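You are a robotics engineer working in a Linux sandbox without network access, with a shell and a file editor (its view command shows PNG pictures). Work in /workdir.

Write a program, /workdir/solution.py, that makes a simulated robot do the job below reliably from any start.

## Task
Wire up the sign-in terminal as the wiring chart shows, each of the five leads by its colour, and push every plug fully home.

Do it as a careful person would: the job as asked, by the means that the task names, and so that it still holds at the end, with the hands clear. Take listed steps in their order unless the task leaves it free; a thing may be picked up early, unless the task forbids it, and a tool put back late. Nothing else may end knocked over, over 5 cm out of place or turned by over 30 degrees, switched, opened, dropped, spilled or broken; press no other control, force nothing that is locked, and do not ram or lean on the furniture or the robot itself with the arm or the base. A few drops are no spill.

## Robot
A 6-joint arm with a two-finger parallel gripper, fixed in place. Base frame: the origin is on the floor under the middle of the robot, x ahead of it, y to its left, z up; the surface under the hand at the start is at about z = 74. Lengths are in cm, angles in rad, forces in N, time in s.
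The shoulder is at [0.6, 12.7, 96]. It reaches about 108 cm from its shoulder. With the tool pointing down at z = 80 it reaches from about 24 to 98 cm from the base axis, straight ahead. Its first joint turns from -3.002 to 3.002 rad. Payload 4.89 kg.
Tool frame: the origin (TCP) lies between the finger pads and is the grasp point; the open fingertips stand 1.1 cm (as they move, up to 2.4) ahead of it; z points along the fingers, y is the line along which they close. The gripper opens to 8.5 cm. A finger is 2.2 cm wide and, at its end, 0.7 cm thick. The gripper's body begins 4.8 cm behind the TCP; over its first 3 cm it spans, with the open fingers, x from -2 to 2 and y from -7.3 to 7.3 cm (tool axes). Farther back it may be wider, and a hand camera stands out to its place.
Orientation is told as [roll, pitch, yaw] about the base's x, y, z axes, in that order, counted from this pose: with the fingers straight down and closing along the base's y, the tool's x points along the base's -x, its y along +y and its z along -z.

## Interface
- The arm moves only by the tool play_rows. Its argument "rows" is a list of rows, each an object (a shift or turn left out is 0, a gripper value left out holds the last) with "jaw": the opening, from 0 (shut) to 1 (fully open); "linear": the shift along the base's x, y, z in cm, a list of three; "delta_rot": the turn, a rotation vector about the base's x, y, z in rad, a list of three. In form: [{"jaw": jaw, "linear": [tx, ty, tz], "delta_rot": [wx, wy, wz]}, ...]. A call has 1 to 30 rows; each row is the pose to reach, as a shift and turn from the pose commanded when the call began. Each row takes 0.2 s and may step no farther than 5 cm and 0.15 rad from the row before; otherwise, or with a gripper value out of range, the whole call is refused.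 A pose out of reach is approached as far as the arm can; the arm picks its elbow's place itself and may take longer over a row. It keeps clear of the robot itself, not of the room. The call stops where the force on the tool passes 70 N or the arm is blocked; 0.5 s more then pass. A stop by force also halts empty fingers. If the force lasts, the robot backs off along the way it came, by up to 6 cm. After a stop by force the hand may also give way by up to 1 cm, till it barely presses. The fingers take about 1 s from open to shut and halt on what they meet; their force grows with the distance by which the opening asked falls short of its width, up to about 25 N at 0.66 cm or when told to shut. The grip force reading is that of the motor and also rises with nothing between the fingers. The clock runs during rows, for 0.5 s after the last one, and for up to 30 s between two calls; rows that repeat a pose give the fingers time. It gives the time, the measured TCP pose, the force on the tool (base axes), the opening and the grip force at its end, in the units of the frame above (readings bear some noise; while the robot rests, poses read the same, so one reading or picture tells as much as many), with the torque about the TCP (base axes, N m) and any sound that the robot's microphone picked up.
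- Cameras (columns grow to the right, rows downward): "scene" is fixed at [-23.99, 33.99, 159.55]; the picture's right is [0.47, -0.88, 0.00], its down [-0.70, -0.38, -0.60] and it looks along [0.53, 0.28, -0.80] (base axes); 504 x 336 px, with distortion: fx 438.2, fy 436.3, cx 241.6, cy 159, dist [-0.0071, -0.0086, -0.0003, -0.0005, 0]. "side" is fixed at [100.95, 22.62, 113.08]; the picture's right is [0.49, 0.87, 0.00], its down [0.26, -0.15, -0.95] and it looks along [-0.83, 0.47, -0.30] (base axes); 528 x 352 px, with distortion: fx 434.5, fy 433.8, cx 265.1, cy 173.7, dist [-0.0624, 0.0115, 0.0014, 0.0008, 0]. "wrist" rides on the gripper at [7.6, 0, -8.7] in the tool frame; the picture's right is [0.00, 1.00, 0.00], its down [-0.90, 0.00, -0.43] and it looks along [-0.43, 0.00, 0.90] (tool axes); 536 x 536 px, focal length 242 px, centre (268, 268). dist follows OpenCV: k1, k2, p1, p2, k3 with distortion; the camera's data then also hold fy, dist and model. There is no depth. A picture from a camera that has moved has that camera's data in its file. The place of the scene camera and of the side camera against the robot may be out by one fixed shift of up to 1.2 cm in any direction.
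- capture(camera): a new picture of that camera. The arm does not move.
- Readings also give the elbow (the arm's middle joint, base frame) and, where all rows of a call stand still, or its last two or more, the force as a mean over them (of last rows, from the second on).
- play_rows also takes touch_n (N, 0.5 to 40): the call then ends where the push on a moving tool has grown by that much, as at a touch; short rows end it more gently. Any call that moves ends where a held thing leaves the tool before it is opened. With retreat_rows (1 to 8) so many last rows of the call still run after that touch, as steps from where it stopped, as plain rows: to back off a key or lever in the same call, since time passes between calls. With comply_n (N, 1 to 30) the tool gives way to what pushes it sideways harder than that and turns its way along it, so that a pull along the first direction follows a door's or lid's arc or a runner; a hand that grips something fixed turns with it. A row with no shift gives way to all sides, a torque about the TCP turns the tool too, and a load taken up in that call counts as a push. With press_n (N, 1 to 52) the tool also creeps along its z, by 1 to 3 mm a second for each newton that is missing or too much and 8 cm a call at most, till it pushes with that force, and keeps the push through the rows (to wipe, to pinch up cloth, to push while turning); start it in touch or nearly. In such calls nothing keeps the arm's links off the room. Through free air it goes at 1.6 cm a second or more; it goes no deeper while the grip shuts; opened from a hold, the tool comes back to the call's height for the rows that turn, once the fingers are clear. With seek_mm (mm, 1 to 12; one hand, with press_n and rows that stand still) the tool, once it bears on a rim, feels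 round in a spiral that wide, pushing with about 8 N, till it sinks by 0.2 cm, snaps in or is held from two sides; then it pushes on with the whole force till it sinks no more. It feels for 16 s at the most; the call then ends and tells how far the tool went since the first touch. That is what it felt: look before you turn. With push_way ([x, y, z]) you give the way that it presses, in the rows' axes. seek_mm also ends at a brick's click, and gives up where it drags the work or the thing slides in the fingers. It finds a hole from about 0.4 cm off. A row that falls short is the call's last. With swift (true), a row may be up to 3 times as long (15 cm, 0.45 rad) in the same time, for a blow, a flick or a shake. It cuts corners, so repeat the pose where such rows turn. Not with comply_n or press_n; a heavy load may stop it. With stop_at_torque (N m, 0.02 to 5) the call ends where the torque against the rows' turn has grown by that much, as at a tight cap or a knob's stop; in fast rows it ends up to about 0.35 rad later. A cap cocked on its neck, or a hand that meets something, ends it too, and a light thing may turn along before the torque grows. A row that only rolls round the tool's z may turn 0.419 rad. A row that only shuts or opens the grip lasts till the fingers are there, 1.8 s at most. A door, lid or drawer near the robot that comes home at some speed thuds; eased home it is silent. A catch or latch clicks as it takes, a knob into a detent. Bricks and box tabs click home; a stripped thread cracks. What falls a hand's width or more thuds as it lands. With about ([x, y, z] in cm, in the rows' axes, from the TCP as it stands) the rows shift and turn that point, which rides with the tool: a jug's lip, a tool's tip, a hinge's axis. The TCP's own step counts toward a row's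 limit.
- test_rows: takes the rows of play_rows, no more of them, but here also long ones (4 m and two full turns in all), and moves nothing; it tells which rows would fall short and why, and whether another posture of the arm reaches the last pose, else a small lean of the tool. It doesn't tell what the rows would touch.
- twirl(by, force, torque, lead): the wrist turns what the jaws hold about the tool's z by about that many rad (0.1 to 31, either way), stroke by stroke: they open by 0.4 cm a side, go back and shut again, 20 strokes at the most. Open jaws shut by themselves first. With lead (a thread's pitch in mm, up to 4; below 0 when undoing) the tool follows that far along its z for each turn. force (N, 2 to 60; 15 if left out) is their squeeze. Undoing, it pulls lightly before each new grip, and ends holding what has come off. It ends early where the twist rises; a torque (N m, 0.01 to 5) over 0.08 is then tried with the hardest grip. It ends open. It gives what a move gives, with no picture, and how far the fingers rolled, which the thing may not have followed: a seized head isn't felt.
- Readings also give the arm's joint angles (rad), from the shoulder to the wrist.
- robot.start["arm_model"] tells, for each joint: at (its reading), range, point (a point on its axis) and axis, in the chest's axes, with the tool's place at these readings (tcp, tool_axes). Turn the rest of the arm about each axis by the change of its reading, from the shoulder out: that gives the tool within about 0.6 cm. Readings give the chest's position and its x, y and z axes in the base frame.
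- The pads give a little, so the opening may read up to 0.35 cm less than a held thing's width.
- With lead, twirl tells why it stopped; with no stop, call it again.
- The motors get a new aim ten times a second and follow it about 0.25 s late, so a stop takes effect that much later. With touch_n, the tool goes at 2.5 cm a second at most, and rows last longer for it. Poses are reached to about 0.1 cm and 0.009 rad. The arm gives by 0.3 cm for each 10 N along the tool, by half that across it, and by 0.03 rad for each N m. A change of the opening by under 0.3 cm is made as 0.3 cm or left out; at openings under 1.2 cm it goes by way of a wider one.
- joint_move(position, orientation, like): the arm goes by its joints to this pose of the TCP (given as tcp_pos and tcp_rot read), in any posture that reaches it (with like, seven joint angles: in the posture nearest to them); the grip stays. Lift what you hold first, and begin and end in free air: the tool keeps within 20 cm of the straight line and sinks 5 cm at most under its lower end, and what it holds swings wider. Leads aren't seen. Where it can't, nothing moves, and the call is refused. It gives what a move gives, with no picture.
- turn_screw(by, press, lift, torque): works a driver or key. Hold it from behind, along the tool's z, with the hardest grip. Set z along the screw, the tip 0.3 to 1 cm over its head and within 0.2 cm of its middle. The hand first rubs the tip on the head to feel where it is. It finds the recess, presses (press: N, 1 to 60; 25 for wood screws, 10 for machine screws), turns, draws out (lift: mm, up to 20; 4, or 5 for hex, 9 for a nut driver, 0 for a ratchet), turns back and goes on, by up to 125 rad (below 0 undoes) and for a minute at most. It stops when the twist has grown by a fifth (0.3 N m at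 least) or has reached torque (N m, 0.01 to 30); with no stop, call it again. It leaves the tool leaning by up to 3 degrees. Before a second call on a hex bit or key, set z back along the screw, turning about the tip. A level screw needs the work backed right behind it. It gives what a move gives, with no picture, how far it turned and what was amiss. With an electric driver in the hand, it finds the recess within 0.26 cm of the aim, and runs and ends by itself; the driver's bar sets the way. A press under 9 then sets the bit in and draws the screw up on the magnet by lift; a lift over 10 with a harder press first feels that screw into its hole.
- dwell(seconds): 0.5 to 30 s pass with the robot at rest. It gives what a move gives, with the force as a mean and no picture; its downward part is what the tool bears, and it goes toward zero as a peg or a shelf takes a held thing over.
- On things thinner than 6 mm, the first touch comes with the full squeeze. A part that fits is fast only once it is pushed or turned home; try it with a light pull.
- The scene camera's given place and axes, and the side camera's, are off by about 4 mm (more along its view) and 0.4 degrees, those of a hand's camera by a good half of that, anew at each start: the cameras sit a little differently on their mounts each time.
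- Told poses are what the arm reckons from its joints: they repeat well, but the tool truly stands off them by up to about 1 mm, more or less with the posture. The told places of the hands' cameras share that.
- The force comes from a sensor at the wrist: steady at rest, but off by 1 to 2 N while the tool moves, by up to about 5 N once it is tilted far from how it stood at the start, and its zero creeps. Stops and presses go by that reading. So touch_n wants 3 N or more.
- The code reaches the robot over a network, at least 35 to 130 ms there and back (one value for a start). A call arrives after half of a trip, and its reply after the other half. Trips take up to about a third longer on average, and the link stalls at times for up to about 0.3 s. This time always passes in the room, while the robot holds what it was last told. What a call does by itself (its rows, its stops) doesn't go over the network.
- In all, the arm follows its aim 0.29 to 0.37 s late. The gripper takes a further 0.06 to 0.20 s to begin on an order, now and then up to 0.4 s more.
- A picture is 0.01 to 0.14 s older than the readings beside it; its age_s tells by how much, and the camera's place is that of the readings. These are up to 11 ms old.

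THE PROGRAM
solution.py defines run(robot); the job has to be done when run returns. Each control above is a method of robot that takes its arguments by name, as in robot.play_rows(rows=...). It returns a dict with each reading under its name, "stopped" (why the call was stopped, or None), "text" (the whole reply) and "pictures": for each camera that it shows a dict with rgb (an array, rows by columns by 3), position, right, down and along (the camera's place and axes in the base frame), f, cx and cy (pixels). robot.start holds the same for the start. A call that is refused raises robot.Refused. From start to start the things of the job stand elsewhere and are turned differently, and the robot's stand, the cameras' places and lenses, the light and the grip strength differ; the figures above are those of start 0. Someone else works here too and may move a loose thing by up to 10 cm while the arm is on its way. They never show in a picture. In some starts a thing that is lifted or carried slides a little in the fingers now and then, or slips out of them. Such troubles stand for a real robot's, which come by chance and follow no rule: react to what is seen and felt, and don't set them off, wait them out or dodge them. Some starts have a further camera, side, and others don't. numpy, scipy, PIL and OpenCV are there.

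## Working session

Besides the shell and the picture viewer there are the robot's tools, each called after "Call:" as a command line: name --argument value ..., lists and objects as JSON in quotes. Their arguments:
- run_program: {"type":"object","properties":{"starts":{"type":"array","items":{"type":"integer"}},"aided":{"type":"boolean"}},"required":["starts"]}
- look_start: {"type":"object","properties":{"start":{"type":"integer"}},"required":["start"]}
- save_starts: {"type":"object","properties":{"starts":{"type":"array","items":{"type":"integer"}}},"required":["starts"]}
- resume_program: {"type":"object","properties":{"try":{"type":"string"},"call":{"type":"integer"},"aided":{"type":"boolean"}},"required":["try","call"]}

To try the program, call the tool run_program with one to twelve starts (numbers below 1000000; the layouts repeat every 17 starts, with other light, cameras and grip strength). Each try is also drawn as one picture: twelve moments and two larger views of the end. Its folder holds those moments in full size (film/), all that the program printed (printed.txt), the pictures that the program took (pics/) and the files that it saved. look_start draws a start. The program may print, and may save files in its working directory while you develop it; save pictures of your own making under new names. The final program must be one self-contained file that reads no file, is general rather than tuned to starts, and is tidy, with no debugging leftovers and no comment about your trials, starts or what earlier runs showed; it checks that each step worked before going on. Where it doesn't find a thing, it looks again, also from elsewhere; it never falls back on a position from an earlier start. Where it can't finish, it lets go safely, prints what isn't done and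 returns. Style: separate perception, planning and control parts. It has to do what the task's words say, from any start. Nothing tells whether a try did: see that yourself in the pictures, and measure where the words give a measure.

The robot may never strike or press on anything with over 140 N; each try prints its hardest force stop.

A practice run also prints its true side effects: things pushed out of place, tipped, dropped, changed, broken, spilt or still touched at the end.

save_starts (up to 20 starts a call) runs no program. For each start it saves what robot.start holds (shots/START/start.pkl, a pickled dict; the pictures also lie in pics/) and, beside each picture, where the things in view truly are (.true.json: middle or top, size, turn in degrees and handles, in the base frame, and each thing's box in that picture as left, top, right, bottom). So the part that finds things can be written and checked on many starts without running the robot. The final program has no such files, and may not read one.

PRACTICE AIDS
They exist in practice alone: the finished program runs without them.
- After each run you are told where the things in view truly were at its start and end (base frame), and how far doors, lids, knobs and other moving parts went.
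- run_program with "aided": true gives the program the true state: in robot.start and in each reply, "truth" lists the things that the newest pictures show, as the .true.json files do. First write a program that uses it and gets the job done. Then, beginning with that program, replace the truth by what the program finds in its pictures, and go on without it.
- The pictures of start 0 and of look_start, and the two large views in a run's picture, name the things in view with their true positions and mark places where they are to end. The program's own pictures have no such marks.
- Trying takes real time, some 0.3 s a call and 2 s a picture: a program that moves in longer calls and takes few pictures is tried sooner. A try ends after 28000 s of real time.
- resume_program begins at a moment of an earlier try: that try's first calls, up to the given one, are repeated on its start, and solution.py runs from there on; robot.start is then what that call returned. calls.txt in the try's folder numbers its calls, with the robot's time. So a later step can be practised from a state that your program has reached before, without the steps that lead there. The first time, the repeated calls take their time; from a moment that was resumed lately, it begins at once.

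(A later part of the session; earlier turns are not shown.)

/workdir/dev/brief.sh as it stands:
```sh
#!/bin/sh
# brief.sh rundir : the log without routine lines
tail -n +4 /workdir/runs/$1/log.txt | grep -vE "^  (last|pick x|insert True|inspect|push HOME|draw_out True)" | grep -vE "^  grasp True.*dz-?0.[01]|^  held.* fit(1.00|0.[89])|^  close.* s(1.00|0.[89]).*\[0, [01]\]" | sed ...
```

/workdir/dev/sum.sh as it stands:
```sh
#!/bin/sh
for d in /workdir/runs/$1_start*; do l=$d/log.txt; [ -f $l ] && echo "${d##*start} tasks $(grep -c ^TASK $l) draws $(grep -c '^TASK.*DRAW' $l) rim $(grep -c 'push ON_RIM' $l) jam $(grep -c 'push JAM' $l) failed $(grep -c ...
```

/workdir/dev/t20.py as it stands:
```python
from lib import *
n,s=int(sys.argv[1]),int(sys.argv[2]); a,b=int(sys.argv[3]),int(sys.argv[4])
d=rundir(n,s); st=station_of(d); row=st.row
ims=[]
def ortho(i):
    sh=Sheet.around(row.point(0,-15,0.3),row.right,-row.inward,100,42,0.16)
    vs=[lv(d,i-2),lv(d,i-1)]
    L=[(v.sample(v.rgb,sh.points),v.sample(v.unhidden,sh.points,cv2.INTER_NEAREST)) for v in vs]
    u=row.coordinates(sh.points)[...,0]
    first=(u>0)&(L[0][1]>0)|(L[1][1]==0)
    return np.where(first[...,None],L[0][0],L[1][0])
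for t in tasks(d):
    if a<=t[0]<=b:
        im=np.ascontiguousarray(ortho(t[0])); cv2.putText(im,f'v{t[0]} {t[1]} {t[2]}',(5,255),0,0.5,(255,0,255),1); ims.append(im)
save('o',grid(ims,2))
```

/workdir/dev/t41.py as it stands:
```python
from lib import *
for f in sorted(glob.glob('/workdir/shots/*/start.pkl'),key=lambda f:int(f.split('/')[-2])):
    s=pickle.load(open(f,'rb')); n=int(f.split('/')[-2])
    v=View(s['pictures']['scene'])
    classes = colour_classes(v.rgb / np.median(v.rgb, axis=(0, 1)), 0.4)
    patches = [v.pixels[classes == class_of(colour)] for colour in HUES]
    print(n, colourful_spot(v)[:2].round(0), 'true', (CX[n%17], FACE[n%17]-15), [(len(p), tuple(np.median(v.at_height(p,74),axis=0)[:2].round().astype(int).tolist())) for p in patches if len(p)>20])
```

Call:
run_program --starts '[137,147,148,149,150,151,152,153,154,155,156,157]'

```text
start 137: the program ran to its end; ended at 1001 s after 604 calls; force stops 0; side effects: none; picture: runs/040_start137/film.png
truly, at the start (base frame, cm): blue lead middle [21.5, 50.4, 74.2]; blue plug middle [42.7, 55.3, 74.6], turned -87.0 degrees; blue plug middle [0.5, 43.9, 74.6], turned 103.0 degrees; red lead middle [29.2, 44.7, 74.2]; red plug middle [7.1, 44.0, 74.6], turned 92.0 degrees; red plug middle [51.4, 45.5, 74.6], turned -88.0 degrees; green lead middle [37.2, 60.4, 74.2]; green plug middle [59.3, 56.7, 74.6], turned -99.0 degrees; green plug middle [15.1, 64.1, 74.6], turned 80.0 degrees; yellow lead middle [35.9, 49.1, 74.3]; yellow plug middle [14.2, 51.4, 74.7], turned 72.0 degrees; yellow plug middle [58.1, 50.6, 74.6], turned -87.0 degrees; black lead middle [17.3, 60.0, 74.2]; black plug middle [39.4, 59.0, 74.6], turned -93.0 degrees; black plug middle [-4.9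, 61.0, 74.6], turned 87.0 degrees
truly, at the end (base frame, cm): blue lead middle [10.4, 54.9, 75.3]; blue plug middle [21.4, 65.5, 77.0], turned 0.0 degrees; blue plug middle [-0.5, 65.5, 77.0], turned 0.0 degrees; red lead middle [18.1, 54.2, 75.4]; red plug middle [11.5, 65.5, 77.0], turned 0.0 degrees; red plug middle [26.2, 65.5, 77.0], turned 0.0 degrees; green lead middle [39.0, 54.9, 75.3]; green plug middle [49.3, 65.8, 77.0], turned 0.0 degrees; green plug middle [31.0, 65.8, 77.0], turned 0.0 degrees; yellow lead middle [46.1, 55.0, 75.4]; yellow plug middle [35.8, 65.7, 77.0], turned 0.0 degrees; yellow plug middle [57.8, 65.7, 77.0], turned 0.0 degrees; black lead middle [54.0, 55.8, 75.4]; black plug middle [66.3, 65.5, 77.0], turned 0.0 degrees; black plug middle [40.6, 65.6, 77.0], turned 0.0 degrees; wiring chart middle [23.5, 88.5, 88.7], turned 1.0 degrees

start 147: the program ran to its end; ended at 1329 s after 840 calls; force stops 0; side effects: none; picture: runs/040_start147/film.png
truly, at the start (base frame, cm): blue lead middle [32.1, 50.9, 74.2]; blue plug middle [54.2, 52.6, 74.6], turned -86.0 degrees; blue plug middle [10.0, 49.3, 74.6], turned 94.0 degrees; red lead middle [39.6, 46.3, 74.2]; red plug middle [18.4, 45.4, 74.6], turned 116.0 degrees; red plug middle [61.1, 43.8, 74.6], turned -78.0 degrees; green lead middle [26.1, 60.6, 74.2]; green plug middle [48.5, 62.3, 74.6], turned -87.0 degrees; green plug middle [3.8, 58.8, 74.6], turned 95.0 degrees; yellow lead middle [40.1, 43.6, 74.3]; yellow plug middle [18.1, 40.5, 74.6], turned 100.0 degrees; yellow plug middle [61.7, 49.3, 74.6], turned -71.0 degrees; black lead middle [40.1, 63.3, 74.2]; black plug middle [62.1, 61.9, 74.6], turned -94.0 degrees; black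 plug middle [17.9, 64.4, 74.6], turned 87.0 degrees
truly, at the end (base frame, cm): blue lead middle [15.2, 54.9, 75.3]; blue plug middle [26.4, 65.5, 77.0], turned 0.0 degrees; blue plug middle [4.5, 65.5, 77.0], turned 0.0 degrees; red lead middle [23.2, 54.2, 75.3]; red plug middle [16.5, 65.5, 77.0], turned 0.0 degrees; red plug middle [31.2, 65.5, 76.9], turned 0.0 degrees; green lead middle [43.8, 55.1, 75.3]; green plug middle [54.3, 65.8, 77.0], turned 0.0 degrees; green plug middle [36.0, 65.8, 77.0], turned 0.0 degrees; yellow lead middle [52.5, 55.0, 75.3]; yellow plug middle [40.8, 65.7, 77.0], turned 0.0 degrees; yellow plug middle [62.8, 65.7, 77.0], turned 0.0 degrees; black lead middle [58.2, 55.8, 75.7]; black plug middle [71.3, 65.5, 77.0], turned 0.0 degrees; black plug middle [45.6, 65.6, 77.0], turned 0.0 degrees; wiring chart middle [33.5, 88.2, 88.7], turned -1.0 degrees

start 148: the program ran to its end; ended at 1378 s after 882 calls; force stops 0; side effects: none; picture: runs/040_start148/film.png
truly, at the start (base frame, cm): blue lead middle [25.8, 60.0, 74.4]; blue plug middle [47.7, 63.5, 74.6], turned -81.0 degrees; blue plug middle [4.0, 56.7, 74.6], turned 99.0 degrees; red lead middle [37.4, 51.0, 74.2]; red plug middle [15.2, 52.3, 74.6], turned 87.0 degrees; red plug middle [59.5, 49.6, 74.6], turned -93.0 degrees; green lead middle [31.7, 72.2, 74.2]; green plug middle [54.0, 70.3, 74.6], turned -93.0 degrees; green plug middle [9.3, 73.3, 74.6], turned 88.0 degrees; yellow lead middle [44.0, 64.8, 74.3]; yellow plug middle [22.4, 58.9, 74.8], turned 107.0 degrees; yellow plug middle [65.7, 70.1, 74.6], turned -76.0 degrees; black lead middle [31.8, 71.5, 74.3]; black plug middle [53.3, 74.5, 74.6], turned -94.0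 degrees; black plug middle [10.2, 68.1, 74.6], turned 92.0 degrees; blue tray middle [74.0, 7.0, 75.7], turned -90.0 degrees
truly, at the end (base frame, cm): blue lead middle [10.2, 64.9, 75.3]; blue plug middle [21.4, 75.5, 77.0], turned 0.0 degrees; blue plug middle [-0.5, 75.5, 77.0], turned 0.0 degrees; red lead middle [18.2, 64.2, 75.5]; red plug middle [11.5, 75.5, 77.1], turned 0.0 degrees; red plug middle [26.2, 75.5, 77.0], turned 0.0 degrees; green lead middle [42.9, 65.6, 75.6]; green plug middle [49.3, 75.8, 77.0], turned 0.0 degrees; green plug middle [31.0, 75.8, 77.0], turned 0.0 degrees; yellow lead middle [43.9, 65.7, 75.2]; yellow plug middle [35.8, 75.7, 77.0], turned 0.0 degrees; yellow plug middle [57.7, 75.6, 77.0], turned -3.0 degrees; black lead middle [51.5, 66.6, 75.9]; black plug middle [40.6, 75.6, 77.0], turned 0.0 degrees; black plug middle [66.3, 75.6, 77.0], turned 0.0 degrees; wiring chart middle [25.5, 97.2, 88.7], turned 1.0 degrees

start 149: the program ran to its end; ended at 1366 s after 932 calls; force stops 0; side effects: none; picture: runs/040_start149/film.png
truly, at the start (base frame, cm): blue lead middle [26.7, 55.0, 74.3]; blue plug middle [48.7, 52.9, 74.6], turned -93.0 degrees; blue plug middle [4.7, 57.9, 74.6], turned 84.0 degrees; red lead middle [36.4, 54.8, 74.2]; red plug middle [15.1, 50.0, 74.6], turned 96.0 degrees; red plug middle [57.6, 59.5, 74.6], turned -89.0 degrees; green lead middle [42.8, 62.3, 74.2]; green plug middle [65.1, 60.8, 74.6], turned -94.0 degrees; green plug middle [20.4, 63.7, 74.6], turned 86.0 degrees; yellow lead middle [47.3, 50.3, 74.2]; yellow plug middle [24.9, 49.6, 74.6], turned 92.0 degrees; yellow plug middle [69.6, 51.0, 74.6], turned -88.0 degrees; black lead middle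 [41.4, 59.2, 74.5]; black plug middle [62.1, 52.2, 74.6], turned -106.0 degrees; black plug middle [20.5, 58.4, 74.6], turned 120.0 degrees
truly, at the end (base frame, cm): blue lead middle [15.3, 54.9, 75.3]; blue plug middle [26.4, 65.5, 77.0], turned 0.0 degrees; blue plug middle [4.5, 65.5, 77.0], turned 0.0 degrees; red lead middle [25.3, 54.5, 75.4]; red plug middle [16.5, 65.5, 77.0], turned 1.0 degrees; red plug middle [31.2, 65.6, 77.0], turned 0.0 degrees; green lead middle [44.7, 54.6, 75.2]; green plug middle [54.3, 65.8, 77.0], turned 0.0 degrees; green plug middle [36.0, 65.8, 77.0], turned 0.0 degrees; yellow lead middle [51.4, 54.9, 75.5]; yellow plug middle [40.8, 65.8, 77.0], turned 0.0 degrees; yellow plug middle [62.8, 65.7, 77.0], turned 0.0 degrees; black lead middle [58.1, 55.6, 75.5]; black plug middle [71.3, 65.6, 77.0], turned -1.0 degrees; black plug middle [45.6, 65.6, 77.0], turned 0.0 degrees; wiring chart middle [34.3, 87.8, 88.7], turned 6.0 degrees

start 150: the program ran to its end; ended at 2100 s after 1250 calls; force stops 0; side effects: sign green lead a on the floor; sign green lead b on the floor; picture: runs/040_start150/film.png
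truly, at the start (base frame, cm): blue lead middle [33.7, 58.5, 74.2]; blue plug middle [55.8, 56.1, 74.6], turned -95.0 degrees; blue plug middle [11.8, 61.3, 74.6], turned 83.0 degrees; red lead middle [57.4, 49.9, 74.3]; red plug middle [36.0, 44.5, 74.6], turned 102.0 degrees; red plug middle [79.1, 52.4, 74.6], turned -90.0 degrees; green lead middle [48.0, 62.1, 74.2]; green plug middle [70.3, 61.1, 74.6], turned -93.0 degrees; green plug middle [25.6, 63.1, 74.6], turned 87.0 degrees; yellow lead middle [57.0, 48.0, 74.2]; yellow plug middle [34.8, 49.3, 74.6], turned 95.0 degrees; yellow plug middle [79.3, 45.5, 74.6], turned -95.0 degrees; black lead middle [46.8, 54.6, 74.2]; black plug middle [69.0, 53.9, 74.6], turned -93.0 degrees; black plug middle [24.6, 55.5, 74.6], turned 88.0 degrees
truly, at the end (base frame, cm): blue lead middle [24.0, 55.5, 75.4]; blue plug middle [36.4, 65.5, 77.0], turned 0.0 degrees; blue plug middle [14.5, 65.5, 77.0], turned 0.0 degrees; red lead middle [33.2, 54.2, 75.3]; red plug middle [26.5, 65.5, 77.0], turned 0.0 degrees; red plug middle [41.2, 65.5, 77.0], turned 0.0 degrees; green lead middle [39.9, 17.6, 0.3]; green plug middle [21.2, 9.4, 0.6], turned 128.0 degrees; green plug middle [50.5, 9.7, 0.7], turned 153.0 degrees; yellow lead middle [60.7, 55.1, 75.4]; yellow plug middle [50.8, 65.7, 77.0], turned 0.0 degrees; yellow plug middle [72.8, 65.7, 77.0], turned 0.0 degrees; black lead middle [67.9, 55.6, 75.3]; black plug middle [81.3, 65.5, 77.0], turned 0.0 degrees; black plug middle [55.6, 65.5, 77.0], turned 0.0 degrees; wiring chart middle [51.3, 89.1, 88.7], turned 0.0 degrees
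Not done: too many attempts. Ports without their plug: CHIME, DOOR CHIME.

start 151: the program ran to its end; ended at 1151 s after 734 calls; force stops 0; side effects: none; picture: runs/040_start151/film.png
truly, at the start (base frame, cm): blue lead middle [26.7, 52.1, 74.2]; blue plug middle [48.5, 55.7, 74.6], turned -81.0 degrees; blue plug middle [4.8, 48.5, 74.6], turned 99.0 degrees; red lead middle [50.5, 58.7, 74.4]; red plug middle [28.4, 60.2, 74.6], turned 93.0 degrees; red plug middle [72.6, 57.3, 74.6], turned -92.0 degrees; green lead middle [39.5, 61.3, 74.2]; green plug middle [61.9, 60.8, 74.6], turned -91.0 degrees; green plug middle [17.1, 61.4, 74.6], turned 93.0 degrees; yellow lead middle [54.3, 50.1, 74.2]; yellow plug middle [31.9, 51.4, 74.6], turned 87.0 degrees; yellow plug middle [76.6, 48.8, 74.6], turned -93.0 degrees; black lead middle [31.7, 59.0, 74.3]; black plug middle [53.6, 59.3, 74.6], turned -97.0 degrees; black plug middle [9.7, 57.6, 74.6], turned 92.0 degrees; blue tray middle [84.0, -3.0, 75.7], turned -90.0 degrees
truly, at the end (base frame, cm): blue lead middle [20.0, 54.9, 75.4]; blue plug middle [31.4, 65.5, 77.0], turned 0.0 degrees; blue plug middle [9.5, 65.5, 77.0], turned 0.0 degrees; red lead middle [25.3, 56.5, 75.3]; red plug middle [21.5, 65.5, 77.0], turned 0.0 degrees; red plug middle [36.2, 65.5, 77.0], turned 0.0 degrees; green lead middle [49.5, 54.5, 75.3]; green plug middle [59.3, 65.8, 77.0], turned 0.0 degrees; green plug middle [41.0, 65.8, 77.0], turned 0.0 degrees; yellow lead middle [56.5, 54.9, 75.4]; yellow plug middle [45.8, 65.7, 76.9], turned 0.0 degrees; yellow plug middle [67.8, 65.7, 77.0], turned 0.0 degrees; black lead middle [62.6, 55.6, 75.3]; black plug middle [76.3, 65.5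, 77.0], turned 0.0 degrees; black plug middle [50.6, 65.5, 77.0], turned 0.0 degrees; wiring chart middle [45.7, 88.2, 88.7], turned 4.0 degrees

start 152: the program ran to its end; ended at 977 s after 625 calls; force stops 0; side effects: none; picture: runs/040_start152/film.png
truly, at the start (base frame, cm): blue lead middle [41.9, 64.9, 74.2]; blue plug middle [63.7, 68.4, 74.6], turned -80.0 degrees; blue plug middle [20.1, 61.3, 74.6], turned 97.0 degrees; red lead middle [40.3, 51.4, 74.2]; red plug middle [18.5, 54.9, 74.6], turned 81.0 degrees; red plug middle [62.2, 48.0, 74.6], turned -99.0 degrees; green lead middle [27.5, 73.9, 74.2]; green plug middle [49.8, 71.8, 74.6], turned -95.0 degrees; green plug middle [5.2, 75.9, 74.6], turned 85.0 degrees; yellow lead middle [50.0, 62.5, 74.2]; yellow plug middle [28.0, 58.4, 74.6], turned 101.0 degrees; yellow plug middle [71.9, 66.5, 74.6], turned -79.0 degrees; black lead middle [37.3, 63.8, 74.4]; black plug middle [58.9, 62.9, 74.6], turned -72.0 degrees; black plug middle [15.5, 66.0, 74.6], turned 99.0 degrees
truly, at the end (base frame, cm): blue lead middle [15.5, 64.9, 75.3]; blue plug middle [26.4, 75.5, 77.0], turned 0.0 degrees; blue plug middle [4.5, 75.5, 77.0], turned 0.0 degrees; red lead middle [23.1, 64.2, 75.4]; red plug middle [16.5, 75.5, 77.0], turned 0.0 degrees; red plug middle [31.2, 75.6, 77.0], turned 0.0 degrees; green lead middle [45.1, 64.5, 75.3]; green plug middle [54.3, 75.8, 77.0], turned 0.0 degrees; green plug middle [36.0, 75.8, 77.0], turned 0.0 degrees; yellow lead middle [51.2, 65.0, 75.4]; yellow plug middle [40.8, 75.8, 77.0], turned 0.0 degrees; yellow plug middle [62.8, 75.7, 77.0], turned 0.0 degrees; black lead middle [58.1, 65.6, 75.5]; black plug middle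 [71.3, 75.6, 77.0], turned 0.0 degrees; black plug middle [45.6, 75.6, 77.0], turned 0.0 degrees; wiring chart middle [32.3, 98.4, 88.7], turned 4.0 degrees

start 153: the program ran to its end; ended at 1276 s after 794 calls; force stops 0; side effects: none; picture: runs/040_start153/film.png
truly, at the start (base frame, cm): blue lead middle [12.9, 71.0, 74.3]; blue plug middle [33.2, 63.8, 74.6], turned -115.0 degrees; blue plug middle [-8.6, 74.2, 74.6], turned 77.0 degrees; red lead middle [37.7, 58.5, 74.2]; red plug middle [16.1, 53.3, 74.6], turned 104.0 degrees; red plug middle [59.1, 64.1, 74.6], turned -69.0 degrees; green lead middle [23.4, 71.6, 74.4]; green plug middle [45.5, 72.3, 74.6], turned -89.0 degrees; green plug middle [3.2, 63.9, 74.7], turned 132.0 degrees; yellow lead middle [28.5, 61.6, 74.2]; yellow plug middle [6.2, 60.0, 74.6], turned 94.0 degrees; yellow plug middle [50.8, 63.7, 74.6], turned -83.0 degrees; black lead middle [25.7, 67.7, 74.2]; black plug middle [47.7, 67.1, 74.6], turned -91.0 degrees; black plug middle [3.5, 68.2, 74.6], turned 87.0 degrees
truly, at the end (base frame, cm): blue lead middle [5.4, 65.4, 75.4]; blue plug middle [16.5, 75.5, 77.0], turned 0.0 degrees; blue plug middle [-5.5, 75.5, 76.9], turned -1.0 degrees; red lead middle [13.2, 64.2, 75.4]; red plug middle [6.5, 75.5, 77.0], turned 0.0 degrees; red plug middle [21.2, 75.5, 77.1], turned 0.0 degrees; green lead middle [32.1, 65.8, 75.3]; green plug middle [44.3, 75.8, 77.0], turned 0.0 degrees; green plug middle [26.0, 75.8, 77.0], turned 0.0 degrees; yellow lead middle [41.4, 64.9, 75.5]; yellow plug middle [30.9, 75.7, 77.0], turned 0.0 degrees; yellow plug middle [52.8, 75.7, 77.0], turned 0.0 degrees; black lead middle [48.7, 65.5, 75.2];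 black plug middle [61.3, 75.5, 77.0], turned -1.0 degrees; black plug middle [35.6, 75.6, 77.0], turned 0.0 degrees; wiring chart middle [22.5, 97.0, 88.7], turned 3.0 degrees

start 154: the program ran to its end; ended at 2917 s after 1595 calls; force stops 0; side effects: none; picture: runs/040_start154/film.png
truly, at the start (base frame, cm): blue lead middle [21.5, 50.4, 74.2]; blue plug middle [42.7, 55.3, 74.6], turned -87.0 degrees; blue plug middle [0.5, 43.9, 74.6], turned 103.0 degrees; red lead middle [29.2, 44.7, 74.2]; red plug middle [7.1, 44.0, 74.6], turned 92.0 degrees; red plug middle [51.4, 45.5, 74.6], turned -88.0 degrees; green lead middle [37.2, 60.4, 74.2]; green plug middle [59.3, 56.7, 74.6], turned -99.0 degrees; green plug middle [15.1, 64.1, 74.6], turned 80.0 degrees; yellow lead middle [35.9, 49.1, 74.3]; yellow plug middle [14.2, 51.4, 74.7], turned 72.0 degrees; yellow plug middle [58.1, 50.6, 74.6], turned -87.0 degrees; black lead middle [17.3, 60.0, 74.2]; black plug middle [39.4, 59.0, 74.6], turned -93.0 degrees; black plug middle [-4.9, 61.0, 74.6], turned 87.0 degrees
truly, at the end (base frame, cm): blue lead middle [12.1, 57.6, 75.3]; blue plug middle [21.4, 65.5, 77.0], turned 180.0 degrees; blue plug middle [-0.5, 65.5, 77.0], turned 0.0 degrees; red lead middle [18.3, 54.2, 75.4]; red plug middle [11.5, 65.5, 77.0], turned 0.0 degrees; red plug middle [26.2, 65.5, 77.0], turned 0.0 degrees; green lead middle [39.9, 54.4, 75.4]; green plug middle [49.3, 65.8, 77.0], turned 1.0 degrees; green plug middle [31.0, 65.7, 77.0], turned 0.0 degrees; yellow lead middle [50.6, 56.7, 75.9]; yellow plug middle [35.8, 65.7, 77.0], turned 0.0 degrees; yellow plug middle [57.8, 65.7, 77.0], turned 0.0 degrees; black lead middle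 [54.8, 59.4, 76.8]; black plug middle [66.3, 65.5, 77.0], turned -168.0 degrees; black plug middle [40.6, 65.6, 77.0], turned 0.0 degrees; wiring chart middle [23.5, 88.5, 88.7], turned 1.0 degrees

start 155: the program ran to its end; ended at 952 s after 616 calls; force stops 0; side effects: none; picture: runs/040_start155/film.png
truly, at the start (base frame, cm): blue lead middle [32.2, 47.1, 74.3]; blue plug middle [53.7, 51.1, 74.8], turned -88.0 degrees; blue plug middle [10.8, 42.8, 74.6], turned 91.0 degrees; red lead middle [29.1, 46.0, 74.2]; red plug middle [6.9, 46.9, 74.6], turned 89.0 degrees; red plug middle [51.2, 45.5, 74.6], turned -90.0 degrees; green lead middle [42.3, 62.1, 74.3]; green plug middle [64.7, 61.2, 74.6], turned -91.0 degrees; green plug middle [19.9, 63.2, 74.6], turned 88.0 degrees; yellow lead middle [40.0, 51.5, 74.2]; yellow plug middle [17.6, 51.3, 74.6], turned 91.0 degrees; yellow plug middle [62.3, 51.8, 74.6], turned -86.0 degrees; black lead middle [29.7, 61.0, 74.2]; black plug middle [51.6, 63.2, 74.6], turned -85.0 degrees; black plug middle [7.7, 59.0, 74.6], turned 92.0 degrees
truly, at the end (base frame, cm): blue lead middle [15.0, 54.9, 75.4]; blue plug middle [26.4, 65.5, 77.0], turned 0.0 degrees; blue plug middle [4.5, 65.5, 77.0], turned 0.0 degrees; red lead middle [23.1, 54.2, 75.4]; red plug middle [16.5, 65.5, 77.0], turned 0.0 degrees; red plug middle [31.2, 65.5, 77.0], turned 0.0 degrees; green lead middle [44.1, 54.7, 75.2]; green plug middle [54.3, 65.8, 77.0], turned 0.0 degrees; green plug middle [36.0, 65.8, 77.0], turned 0.0 degrees; yellow lead middle [51.2, 54.9, 75.4]; yellow plug middle [40.8, 65.7, 76.9], turned 0.0 degrees; yellow plug middle [62.8, 65.7, 77.0], turned 0.0 degrees;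 black lead middle [60.3, 56.9, 75.5]; black plug middle [71.4, 65.5, 77.0], turned 1.0 degrees; black plug middle [45.6, 65.6, 77.0], turned 0.0 degrees; wiring chart middle [38.7, 88.5, 88.7], turned -1.0 degrees

start 156: the program ran to its end; ended at 1033 s after 626 calls; force stops 0; side effects: none; picture: runs/040_start156/film.png
truly, at the start (base frame, cm): blue lead middle [30.6, 53.9, 74.2]; blue plug middle [52.8, 53.4, 74.6], turned -90.0 degrees; blue plug middle [8.5, 53.6, 74.6], turned 95.0 degrees; red lead middle [27.2, 46.0, 74.2]; red plug middle [5.1, 46.9, 74.6], turned 88.0 degrees; red plug middle [49.3, 45.1, 74.6], turned -92.0 degrees; green lead middle [32.3, 61.7, 74.2]; green plug middle [54.7, 61.7, 74.6], turned -90.0 degrees; green plug middle [9.9, 61.7, 74.6], turned 90.0 degrees; yellow lead middle [43.7, 54.2, 74.4]; yellow plug middle [22.3, 49.7, 74.6], turned 87.0 degrees; yellow plug middle [64.8, 60.9, 74.6], turned -77.0 degrees; black lead middle [22.7, 59.8, 74.2]; black plug middle [44.9, 59.6, 74.6], turned -86.0 degrees; black plug middle [0.7, 61.8, 74.6], turned 83.0 degrees; wiring chart middle [31.2, 89.4, 88.7], turned -2.0 degrees
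truly, at the end (base frame, cm): blue lead middle [15.9, 54.9, 75.3]; blue plug middle [26.4, 65.5, 77.0], turned 0.0 degrees; blue plug middle [4.5, 65.5, 77.0], turned 0.0 degrees; red lead middle [23.1, 54.2, 75.4]; red plug middle [16.5, 65.5, 77.0], turned 0.0 degrees; red plug middle [31.2, 65.5, 77.0], turned 0.0 degrees; green lead middle [44.5, 54.5, 75.3]; green plug middle [54.3, 65.8, 77.0], turned 0.0 degrees; green plug middle [36.0, 65.8, 77.0], turned 0.0 degrees; yellow lead middle [51.5, 54.9, 75.4]; yellow plug middle [40.8, 65.7, 77.0], turned 0.0 degrees; yellow plug middle [62.8, 65.7, 77.0], turned 0.0 degrees; black lead middle [58.2, 55.6, 75.5]; black plug middle [71.3, 65.5, 77.0], turned 0.0 degrees; black plug middle [45.6, 65.6, 77.0], turned 0.0 degrees; wiring chart middle [31.2, 89.4, 88.7], turned -2.0 degrees

start 157: the program ran to its end; ended at 993 s after 603 calls; force stops 0; side effects: none; picture: runs/040_start157/film.png
truly, at the start (base frame, cm): blue lead middle [23.9, 59.3, 74.2]; blue plug middle [46.1, 59.1, 74.6], turned -91.0 degrees; blue plug middle [1.8, 59.6, 74.6], turned 90.0 degrees; red lead middle [46.5, 49.5, 74.3]; red plug middle [24.6, 48.3, 74.6], turned 86.0 degrees; red plug middle [68.4, 51.8, 74.6], turned -86.0 degrees; green lead middle [28.1, 63.9, 74.3]; green plug middle [48.8, 70.9, 74.6], turned -72.0 degrees; green plug middle [7.3, 64.8, 74.6], turned 68.0 degrees; yellow lead middle [43.6, 49.4, 74.2]; yellow plug middle [21.9, 54.4, 74.6], turned 85.0 degrees; yellow plug middle [65.4, 44.5, 74.6], turned -94.0 degrees; black lead middle [48.2, 66.6, 74.2]; black plug middle [70.3, 66.7, 74.6], turned -92.0 degrees; black plug middle [26.2, 68.2, 74.6], turned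 84.0 degrees
truly, at the end (base frame, cm): blue lead middle [21.4, 60.2, 75.3]; blue plug middle [31.4, 70.5, 77.0], turned 0.0 degrees; blue plug middle [9.5, 70.5, 77.0], turned 0.0 degrees; red lead middle [29.0, 59.2, 75.4]; red plug middle [21.5, 70.5, 77.0], turned 0.0 degrees; red plug middle [36.2, 70.5, 77.0], turned 0.0 degrees; green lead middle [49.9, 59.7, 75.4]; green plug middle [59.3, 70.8, 77.0], turned 0.0 degrees; green plug middle [41.0, 70.8, 77.0], turned 0.0 degrees; yellow lead middle [56.5, 59.9, 75.5]; yellow plug middle [45.9, 70.7, 77.0], turned 0.0 degrees; yellow plug middle [67.8, 70.7, 77.0], turned 0.0 degrees; black lead middle [63.4, 60.6, 75.3]; black plug middle [76.3, 70.5, 77.0], turned 0.0 degrees; black plug middle [50.6, 70.6, 77.0], turned 0.0 degrees; wiring chart middle [40.9, 94.7, 88.7], turned -1.0 degrees
```

```bash
cd /workdir; dev/sum.sh 040; dev/brief.sh 040_start150 170 | head -60
```

```text
137 tasks 15 draws 5 rim 0 jam 0 failed 0 heard 0 reseat 0 carries 0 putback 0 stop 0 END t1000 v130 cpu88 []
147 tasks 20 draws 9 rim 9 jam 0 failed 0 heard 0 reseat 0 carries 1 putback 1 stop 0 END t1329 v165 cpu128 []
148 tasks 22 draws 11 rim 4 jam 3 failed 0 heard 1 reseat 1 carries 0 putback 1 stop 0 END t1378 v175 cpu158 []
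149 tasks 17 draws 6 rim 11 jam 5 failed 0 heard 0 reseat 0 carries 0 putback 0 stop 0 END t1366 v146 cpu97 []
150 tasks 80 draws 68 rim 0 jam 0 failed 0 heard 3 reseat 2 carries 0 putback 0 stop 0 END t2100 v414 cpu301 ['CHIME', 'DOOR CH
151 tasks 22 draws 11 rim 0 jam 0 failed 0 heard 0 reseat 0 carries 0 putback 0 stop 0 END t1151 v184 cpu145 []
152 tasks 15 draws 4 rim 0 jam 0 failed 0 heard 0 reseat 0 carries 1 putback 1 stop 0 END t977 v135 cpu89 []
153 tasks 22 draws 9 rim 0 jam 0 failed 0 heard 0 reseat 0 carries 1 putback 1 stop 0 END t1276 v185 cpu149 []
154 tasks 46 draws 23 rim 0 jam 1 failed 0 heard 13 reseat 13 carries 0 putback 5 stop 0 END t2917 v304 cpu205 []
155 tasks 15 draws 5 rim 0 jam 0 failed 0 heard 0 reseat 0 carries 0 putback 0 stop 0 END t952 v132 cpu89 []
156 tasks 16 draws 5 rim 0 jam 0 failed 0 heard 0 reseat 0 carries 0 putback 0 stop 0 END t1032 v136 cpu93 []
157 tasks 14 draws 3 rim 0 jam 0 failed 0 heard 0 reseat 0 carries 1 putback 1 stop 0 END t993 v130 cpu84 []
TASK t71 v17 CHIME DRAW green [-20.3 -3.9 0.6] h177 r-1 s0.99 seen 10 of 10 sb0
 drawplan 20 end [-20.3 -3.9 0.6] [-15.4, -4.5, 2.6], 2.97, [-26.4, -23.5, 2.6], 1.77
TASK t118 v22 BADGE PRINTER connect blue [-34.5 -5.6 0.6] h168 r-1 s1.00 seen 10 of 10 sb0
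TASK t186 v30 PRINTER DRAW blue [ 6.5 -10.4 0.7] h10 r-3 s0.77 seen 9 of 9 sb0
 drawplan 15 end [ 6.5 -10.4 0.7] [-10.6, -12.2, 2.5], 0.17, [-31.9, -17.9, 2.5], 0.28
TASK t234 v35 PRINTER DRAW blue [-14.9 -15.5 0.8] h11 r-2 s0.87 seen 9 of 9 sb1
 drawplan 10 end [-14.9 -15.5 0.8] [-26.6, -17.4, 2.5], 0.0, [-37.2, -14.6, 2.5], -0.25
TASK t279 v40 PRINTER DRAW blue [-25.3 -15.9 0.6] h6 r0 s0.85 seen 9 of 9 sb2
 drawplan 28 end [-25.3 -15.9 0.6] [-32.7, -17. , 2.5], 0.17, [-35.6, -27.6, 2.5], 0.99
 grasp False lean0.00 roll0.00 dz0.29 w 1.6 0.1
TASK t314 v45 PRINTER DRAW blue [-25.2 -16. 0.6] h8 r0 s0.88 seen 9 of 9 sb3
 drawplan 28 end [-25.2 -16. 0.6] [-36.3, -17.5, 2.5], 0.0, [-41.3, -22.4, 2.5], 0.29
TASK t358 v50 PRINTER DRAW blue [-30.8 -18.9 0.6] h29 r1 s0.89 seen 9 of 9 sb4
 drawplan 9 end [-30.8 -18.9 0.6] [-34.7, -21.3, 2.5], 0.52, [-19.2, -25.4, 2.5], 1.72
TASK t400 v55 PRINTER DRAW blue [-19.8 -20.8 0.6] h94 r-1 s0.90 seen 9 of 9 sb5
 drawplan 16 end [-19.8 -20.8 0.6] [-29.2, -26.8, 2.5], -0.7, [-39.8, -24. , 2.5], -1.14
TASK t454 v62 PRINTER DRAW blue [-26.7 -23.3 0.9] h44 r1 s0.83 seen 9 of 9 sb6
 drawplan 21 end [-26.7 -23.3 0.9] [-33.2, -27.5, 2.5], 0.0, [-40. , -29.3, 2.5], -0.18
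TASK t505 v69 POWER PACK connect black [ 1.3 -13.7 0.5] h10 r0 s0.98 seen 9 of 9 sb0
 held t546 v75 x-0.22 z2.74 lean33.5 s1.00 fit0.45 rise 4 y0.03 w 1.41
TASK t592 v79 POWER connect black [ -1.2 -19.3 0.7] h178 r-3 s0.84 seen 8 of 8 sb0
TASK t669 v89 CARD READER connect red [ -7.8 -23.5 0.6] h-176 r-3 s1.00 seen 7 of 7 sb0
TASK t748 v99 READER connect red [ 15.9 -17.7 0.7] h4 r-1 s0.99 seen 6 of 6 sb0
TASK t826 v109 DOOR CHIME DRAW green [-3.4 -4. 0.6] h82 r-2 s0.92 seen 5 of 5 sb1
 drawplan 25 end [-3.4 -4. 0.6] [-10.1, -22. , 2.5], 0.87, [ 11.2, -27.7, 2.5], 1.85
TASK t877 v116 NET connect yellow [ -5.3 -17.4 0.7] h173 r-1 s1.00 seen 5 of 5 sb0
TASK t954 v126 NETWORK BOX connect yellow [ 37.5 -22.3 0.6] h-2 r-1 s1.00 seen 4 of 4 sb0
TASK t1032 v136 DOOR CHIME DRAW green [ 3.3 -6.3 0.7] h124 r-1 s0.99 seen 3 of 3 sb2
 drawplan 23 end [ 3.3 -6.3 0.7] [ 9.9, -21.1, 2.5], 1.75, [ -4. , -29.1, 2.5], 0.94
TASK t1078 v143 DOOR CHIME connect green [ 5.5 -15.8 1.1] h49 r1 s0.93 seen 2 of 3 sb3
 moved away
TASK t1104 v151 DOOR CHIME connect green [ 5.5 -15.8 1. ] h47 r-0 s0.92 seen 2 of 3 sb4
 moved away
TASK t1131 v159 DOOR CHIME DRAW green [ 5.5 -15.8 1.1] h49 r1 s0.95 seen 2 of 3 sb5
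 drawplan 37 end [ 5.5 -15.8 1.1] [ 3. , -19.2, 2.5], 1.05, [ -3.1, -22.7, 2.5], 0.72
 t1162 heard: thud, thud
TASK t1174 v166 CHIME DRAW None seen 1 of 3 sb6
TASK t1189 v170 PRINTER MOVE None seen 1 of 3 sb7
 t1209 heard: pop
 reseat True BADGE PRINTER False PRINTER True
TASK t1277 v177 BADGE PRINTER MOVE None seen 1 of 3 sb0
 t1296 heard: pop
 reseat True PRINTER False BADGE PRINTER True
TASK t1364 v184 PRINTER connect blue [-25.2 -37.6 0.6] h-5 r1 s1.00 seen 1 of 3 sb0
 move short t1369 v184 [13.86 28.16 87.55] 1.57 at [18.68 29.41 88.51] 1.57 ["out of reach, approached as far as the arm can: row 13 row 13: the arm would meet the robot'
TASK t1444 v194 CHIME DRAW None seen 0 of 2 sb7
TASK t1456 v198 CHIME DRAW None seen 0 of 2 sb8
TASK t1468 v202 CHIME DRAW None seen 0 of 2 sb9
TASK t1480 v206 CHIME DRAW None seen 0 of 2 sb10
TASK t1492 v210 CHIME DRAW None seen 0 of 2 sb11
TASK t1504 v214 CHIME DRAW None seen 0 of 2 sb12
TASK t1516 v218 CHIME DRAW None seen 0 of 2 sb13
TASK t1529 v222 CHIME DRAW None seen 0 of 2 sb14
TASK t1541 v226 CHIME DRAW None seen 0 of 2 sb15
TASK t1552 v230 CHIME DRAW None seen 0 of 2 sb16
TASK t1564 v234 CHIME DRAW None seen 0 of 2 sb17
TASK t1576 v238 CHIME DRAW None seen 0 of 2 sb18
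TASK t1588 v242 CHIME DRAW None seen 0 of 2 sb19
TASK t1600 v246 CHIME DRAW None seen 0 of 2 sb20
TASK t1611 v250 CHIME DRAW None seen 0 of 2 sb21
```

```bash
cd /workdir/dev && python t20.py 40 150 0 75
```

```text
(no output)
```

View /workdir/v/o.png

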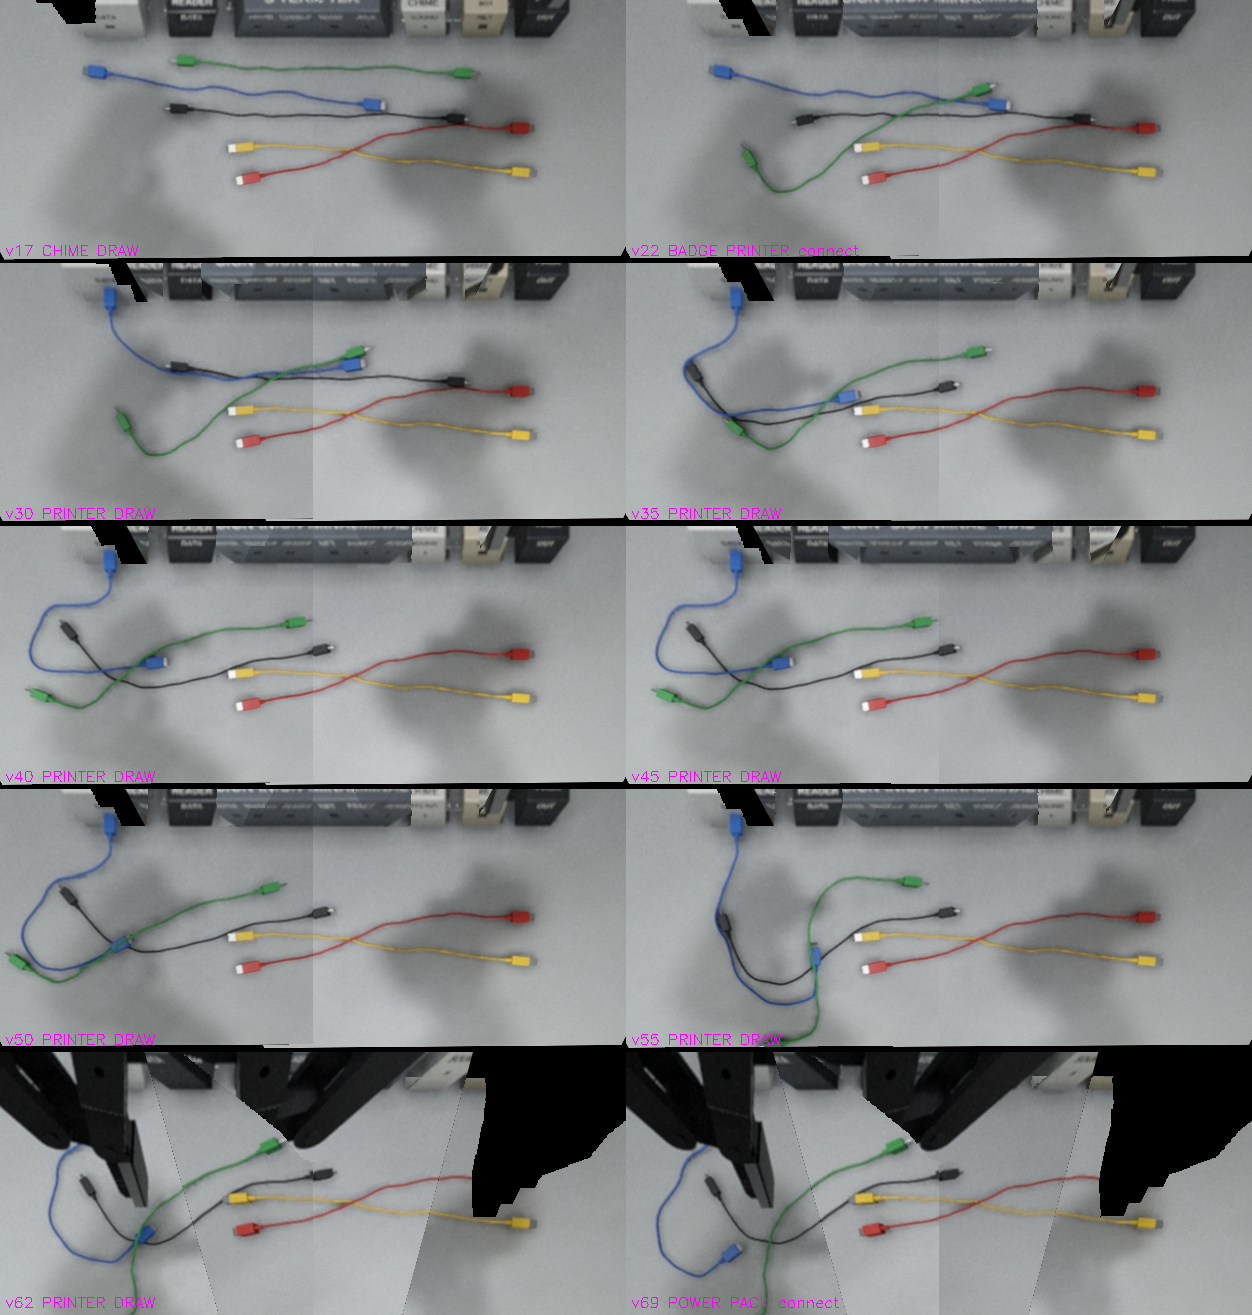

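```bash
cd /workdir/dev && sed -e 's/row.point(0,-15,0.3),row.right,-row.inward,100,42,0.16/row.point(0,-24,0.3),row.right,-row.inward,100,60,0.22/; s/vs=\[lv(d,i-2),lv(d,i-1)\]/vs=[lv(d,i-2),lv(d,i-1)]/; s/grid(ims,2)/grid(ims,3)/' t20.py > t41.py && python t41.py 40 150 60 172
```

```text
(no output)
```

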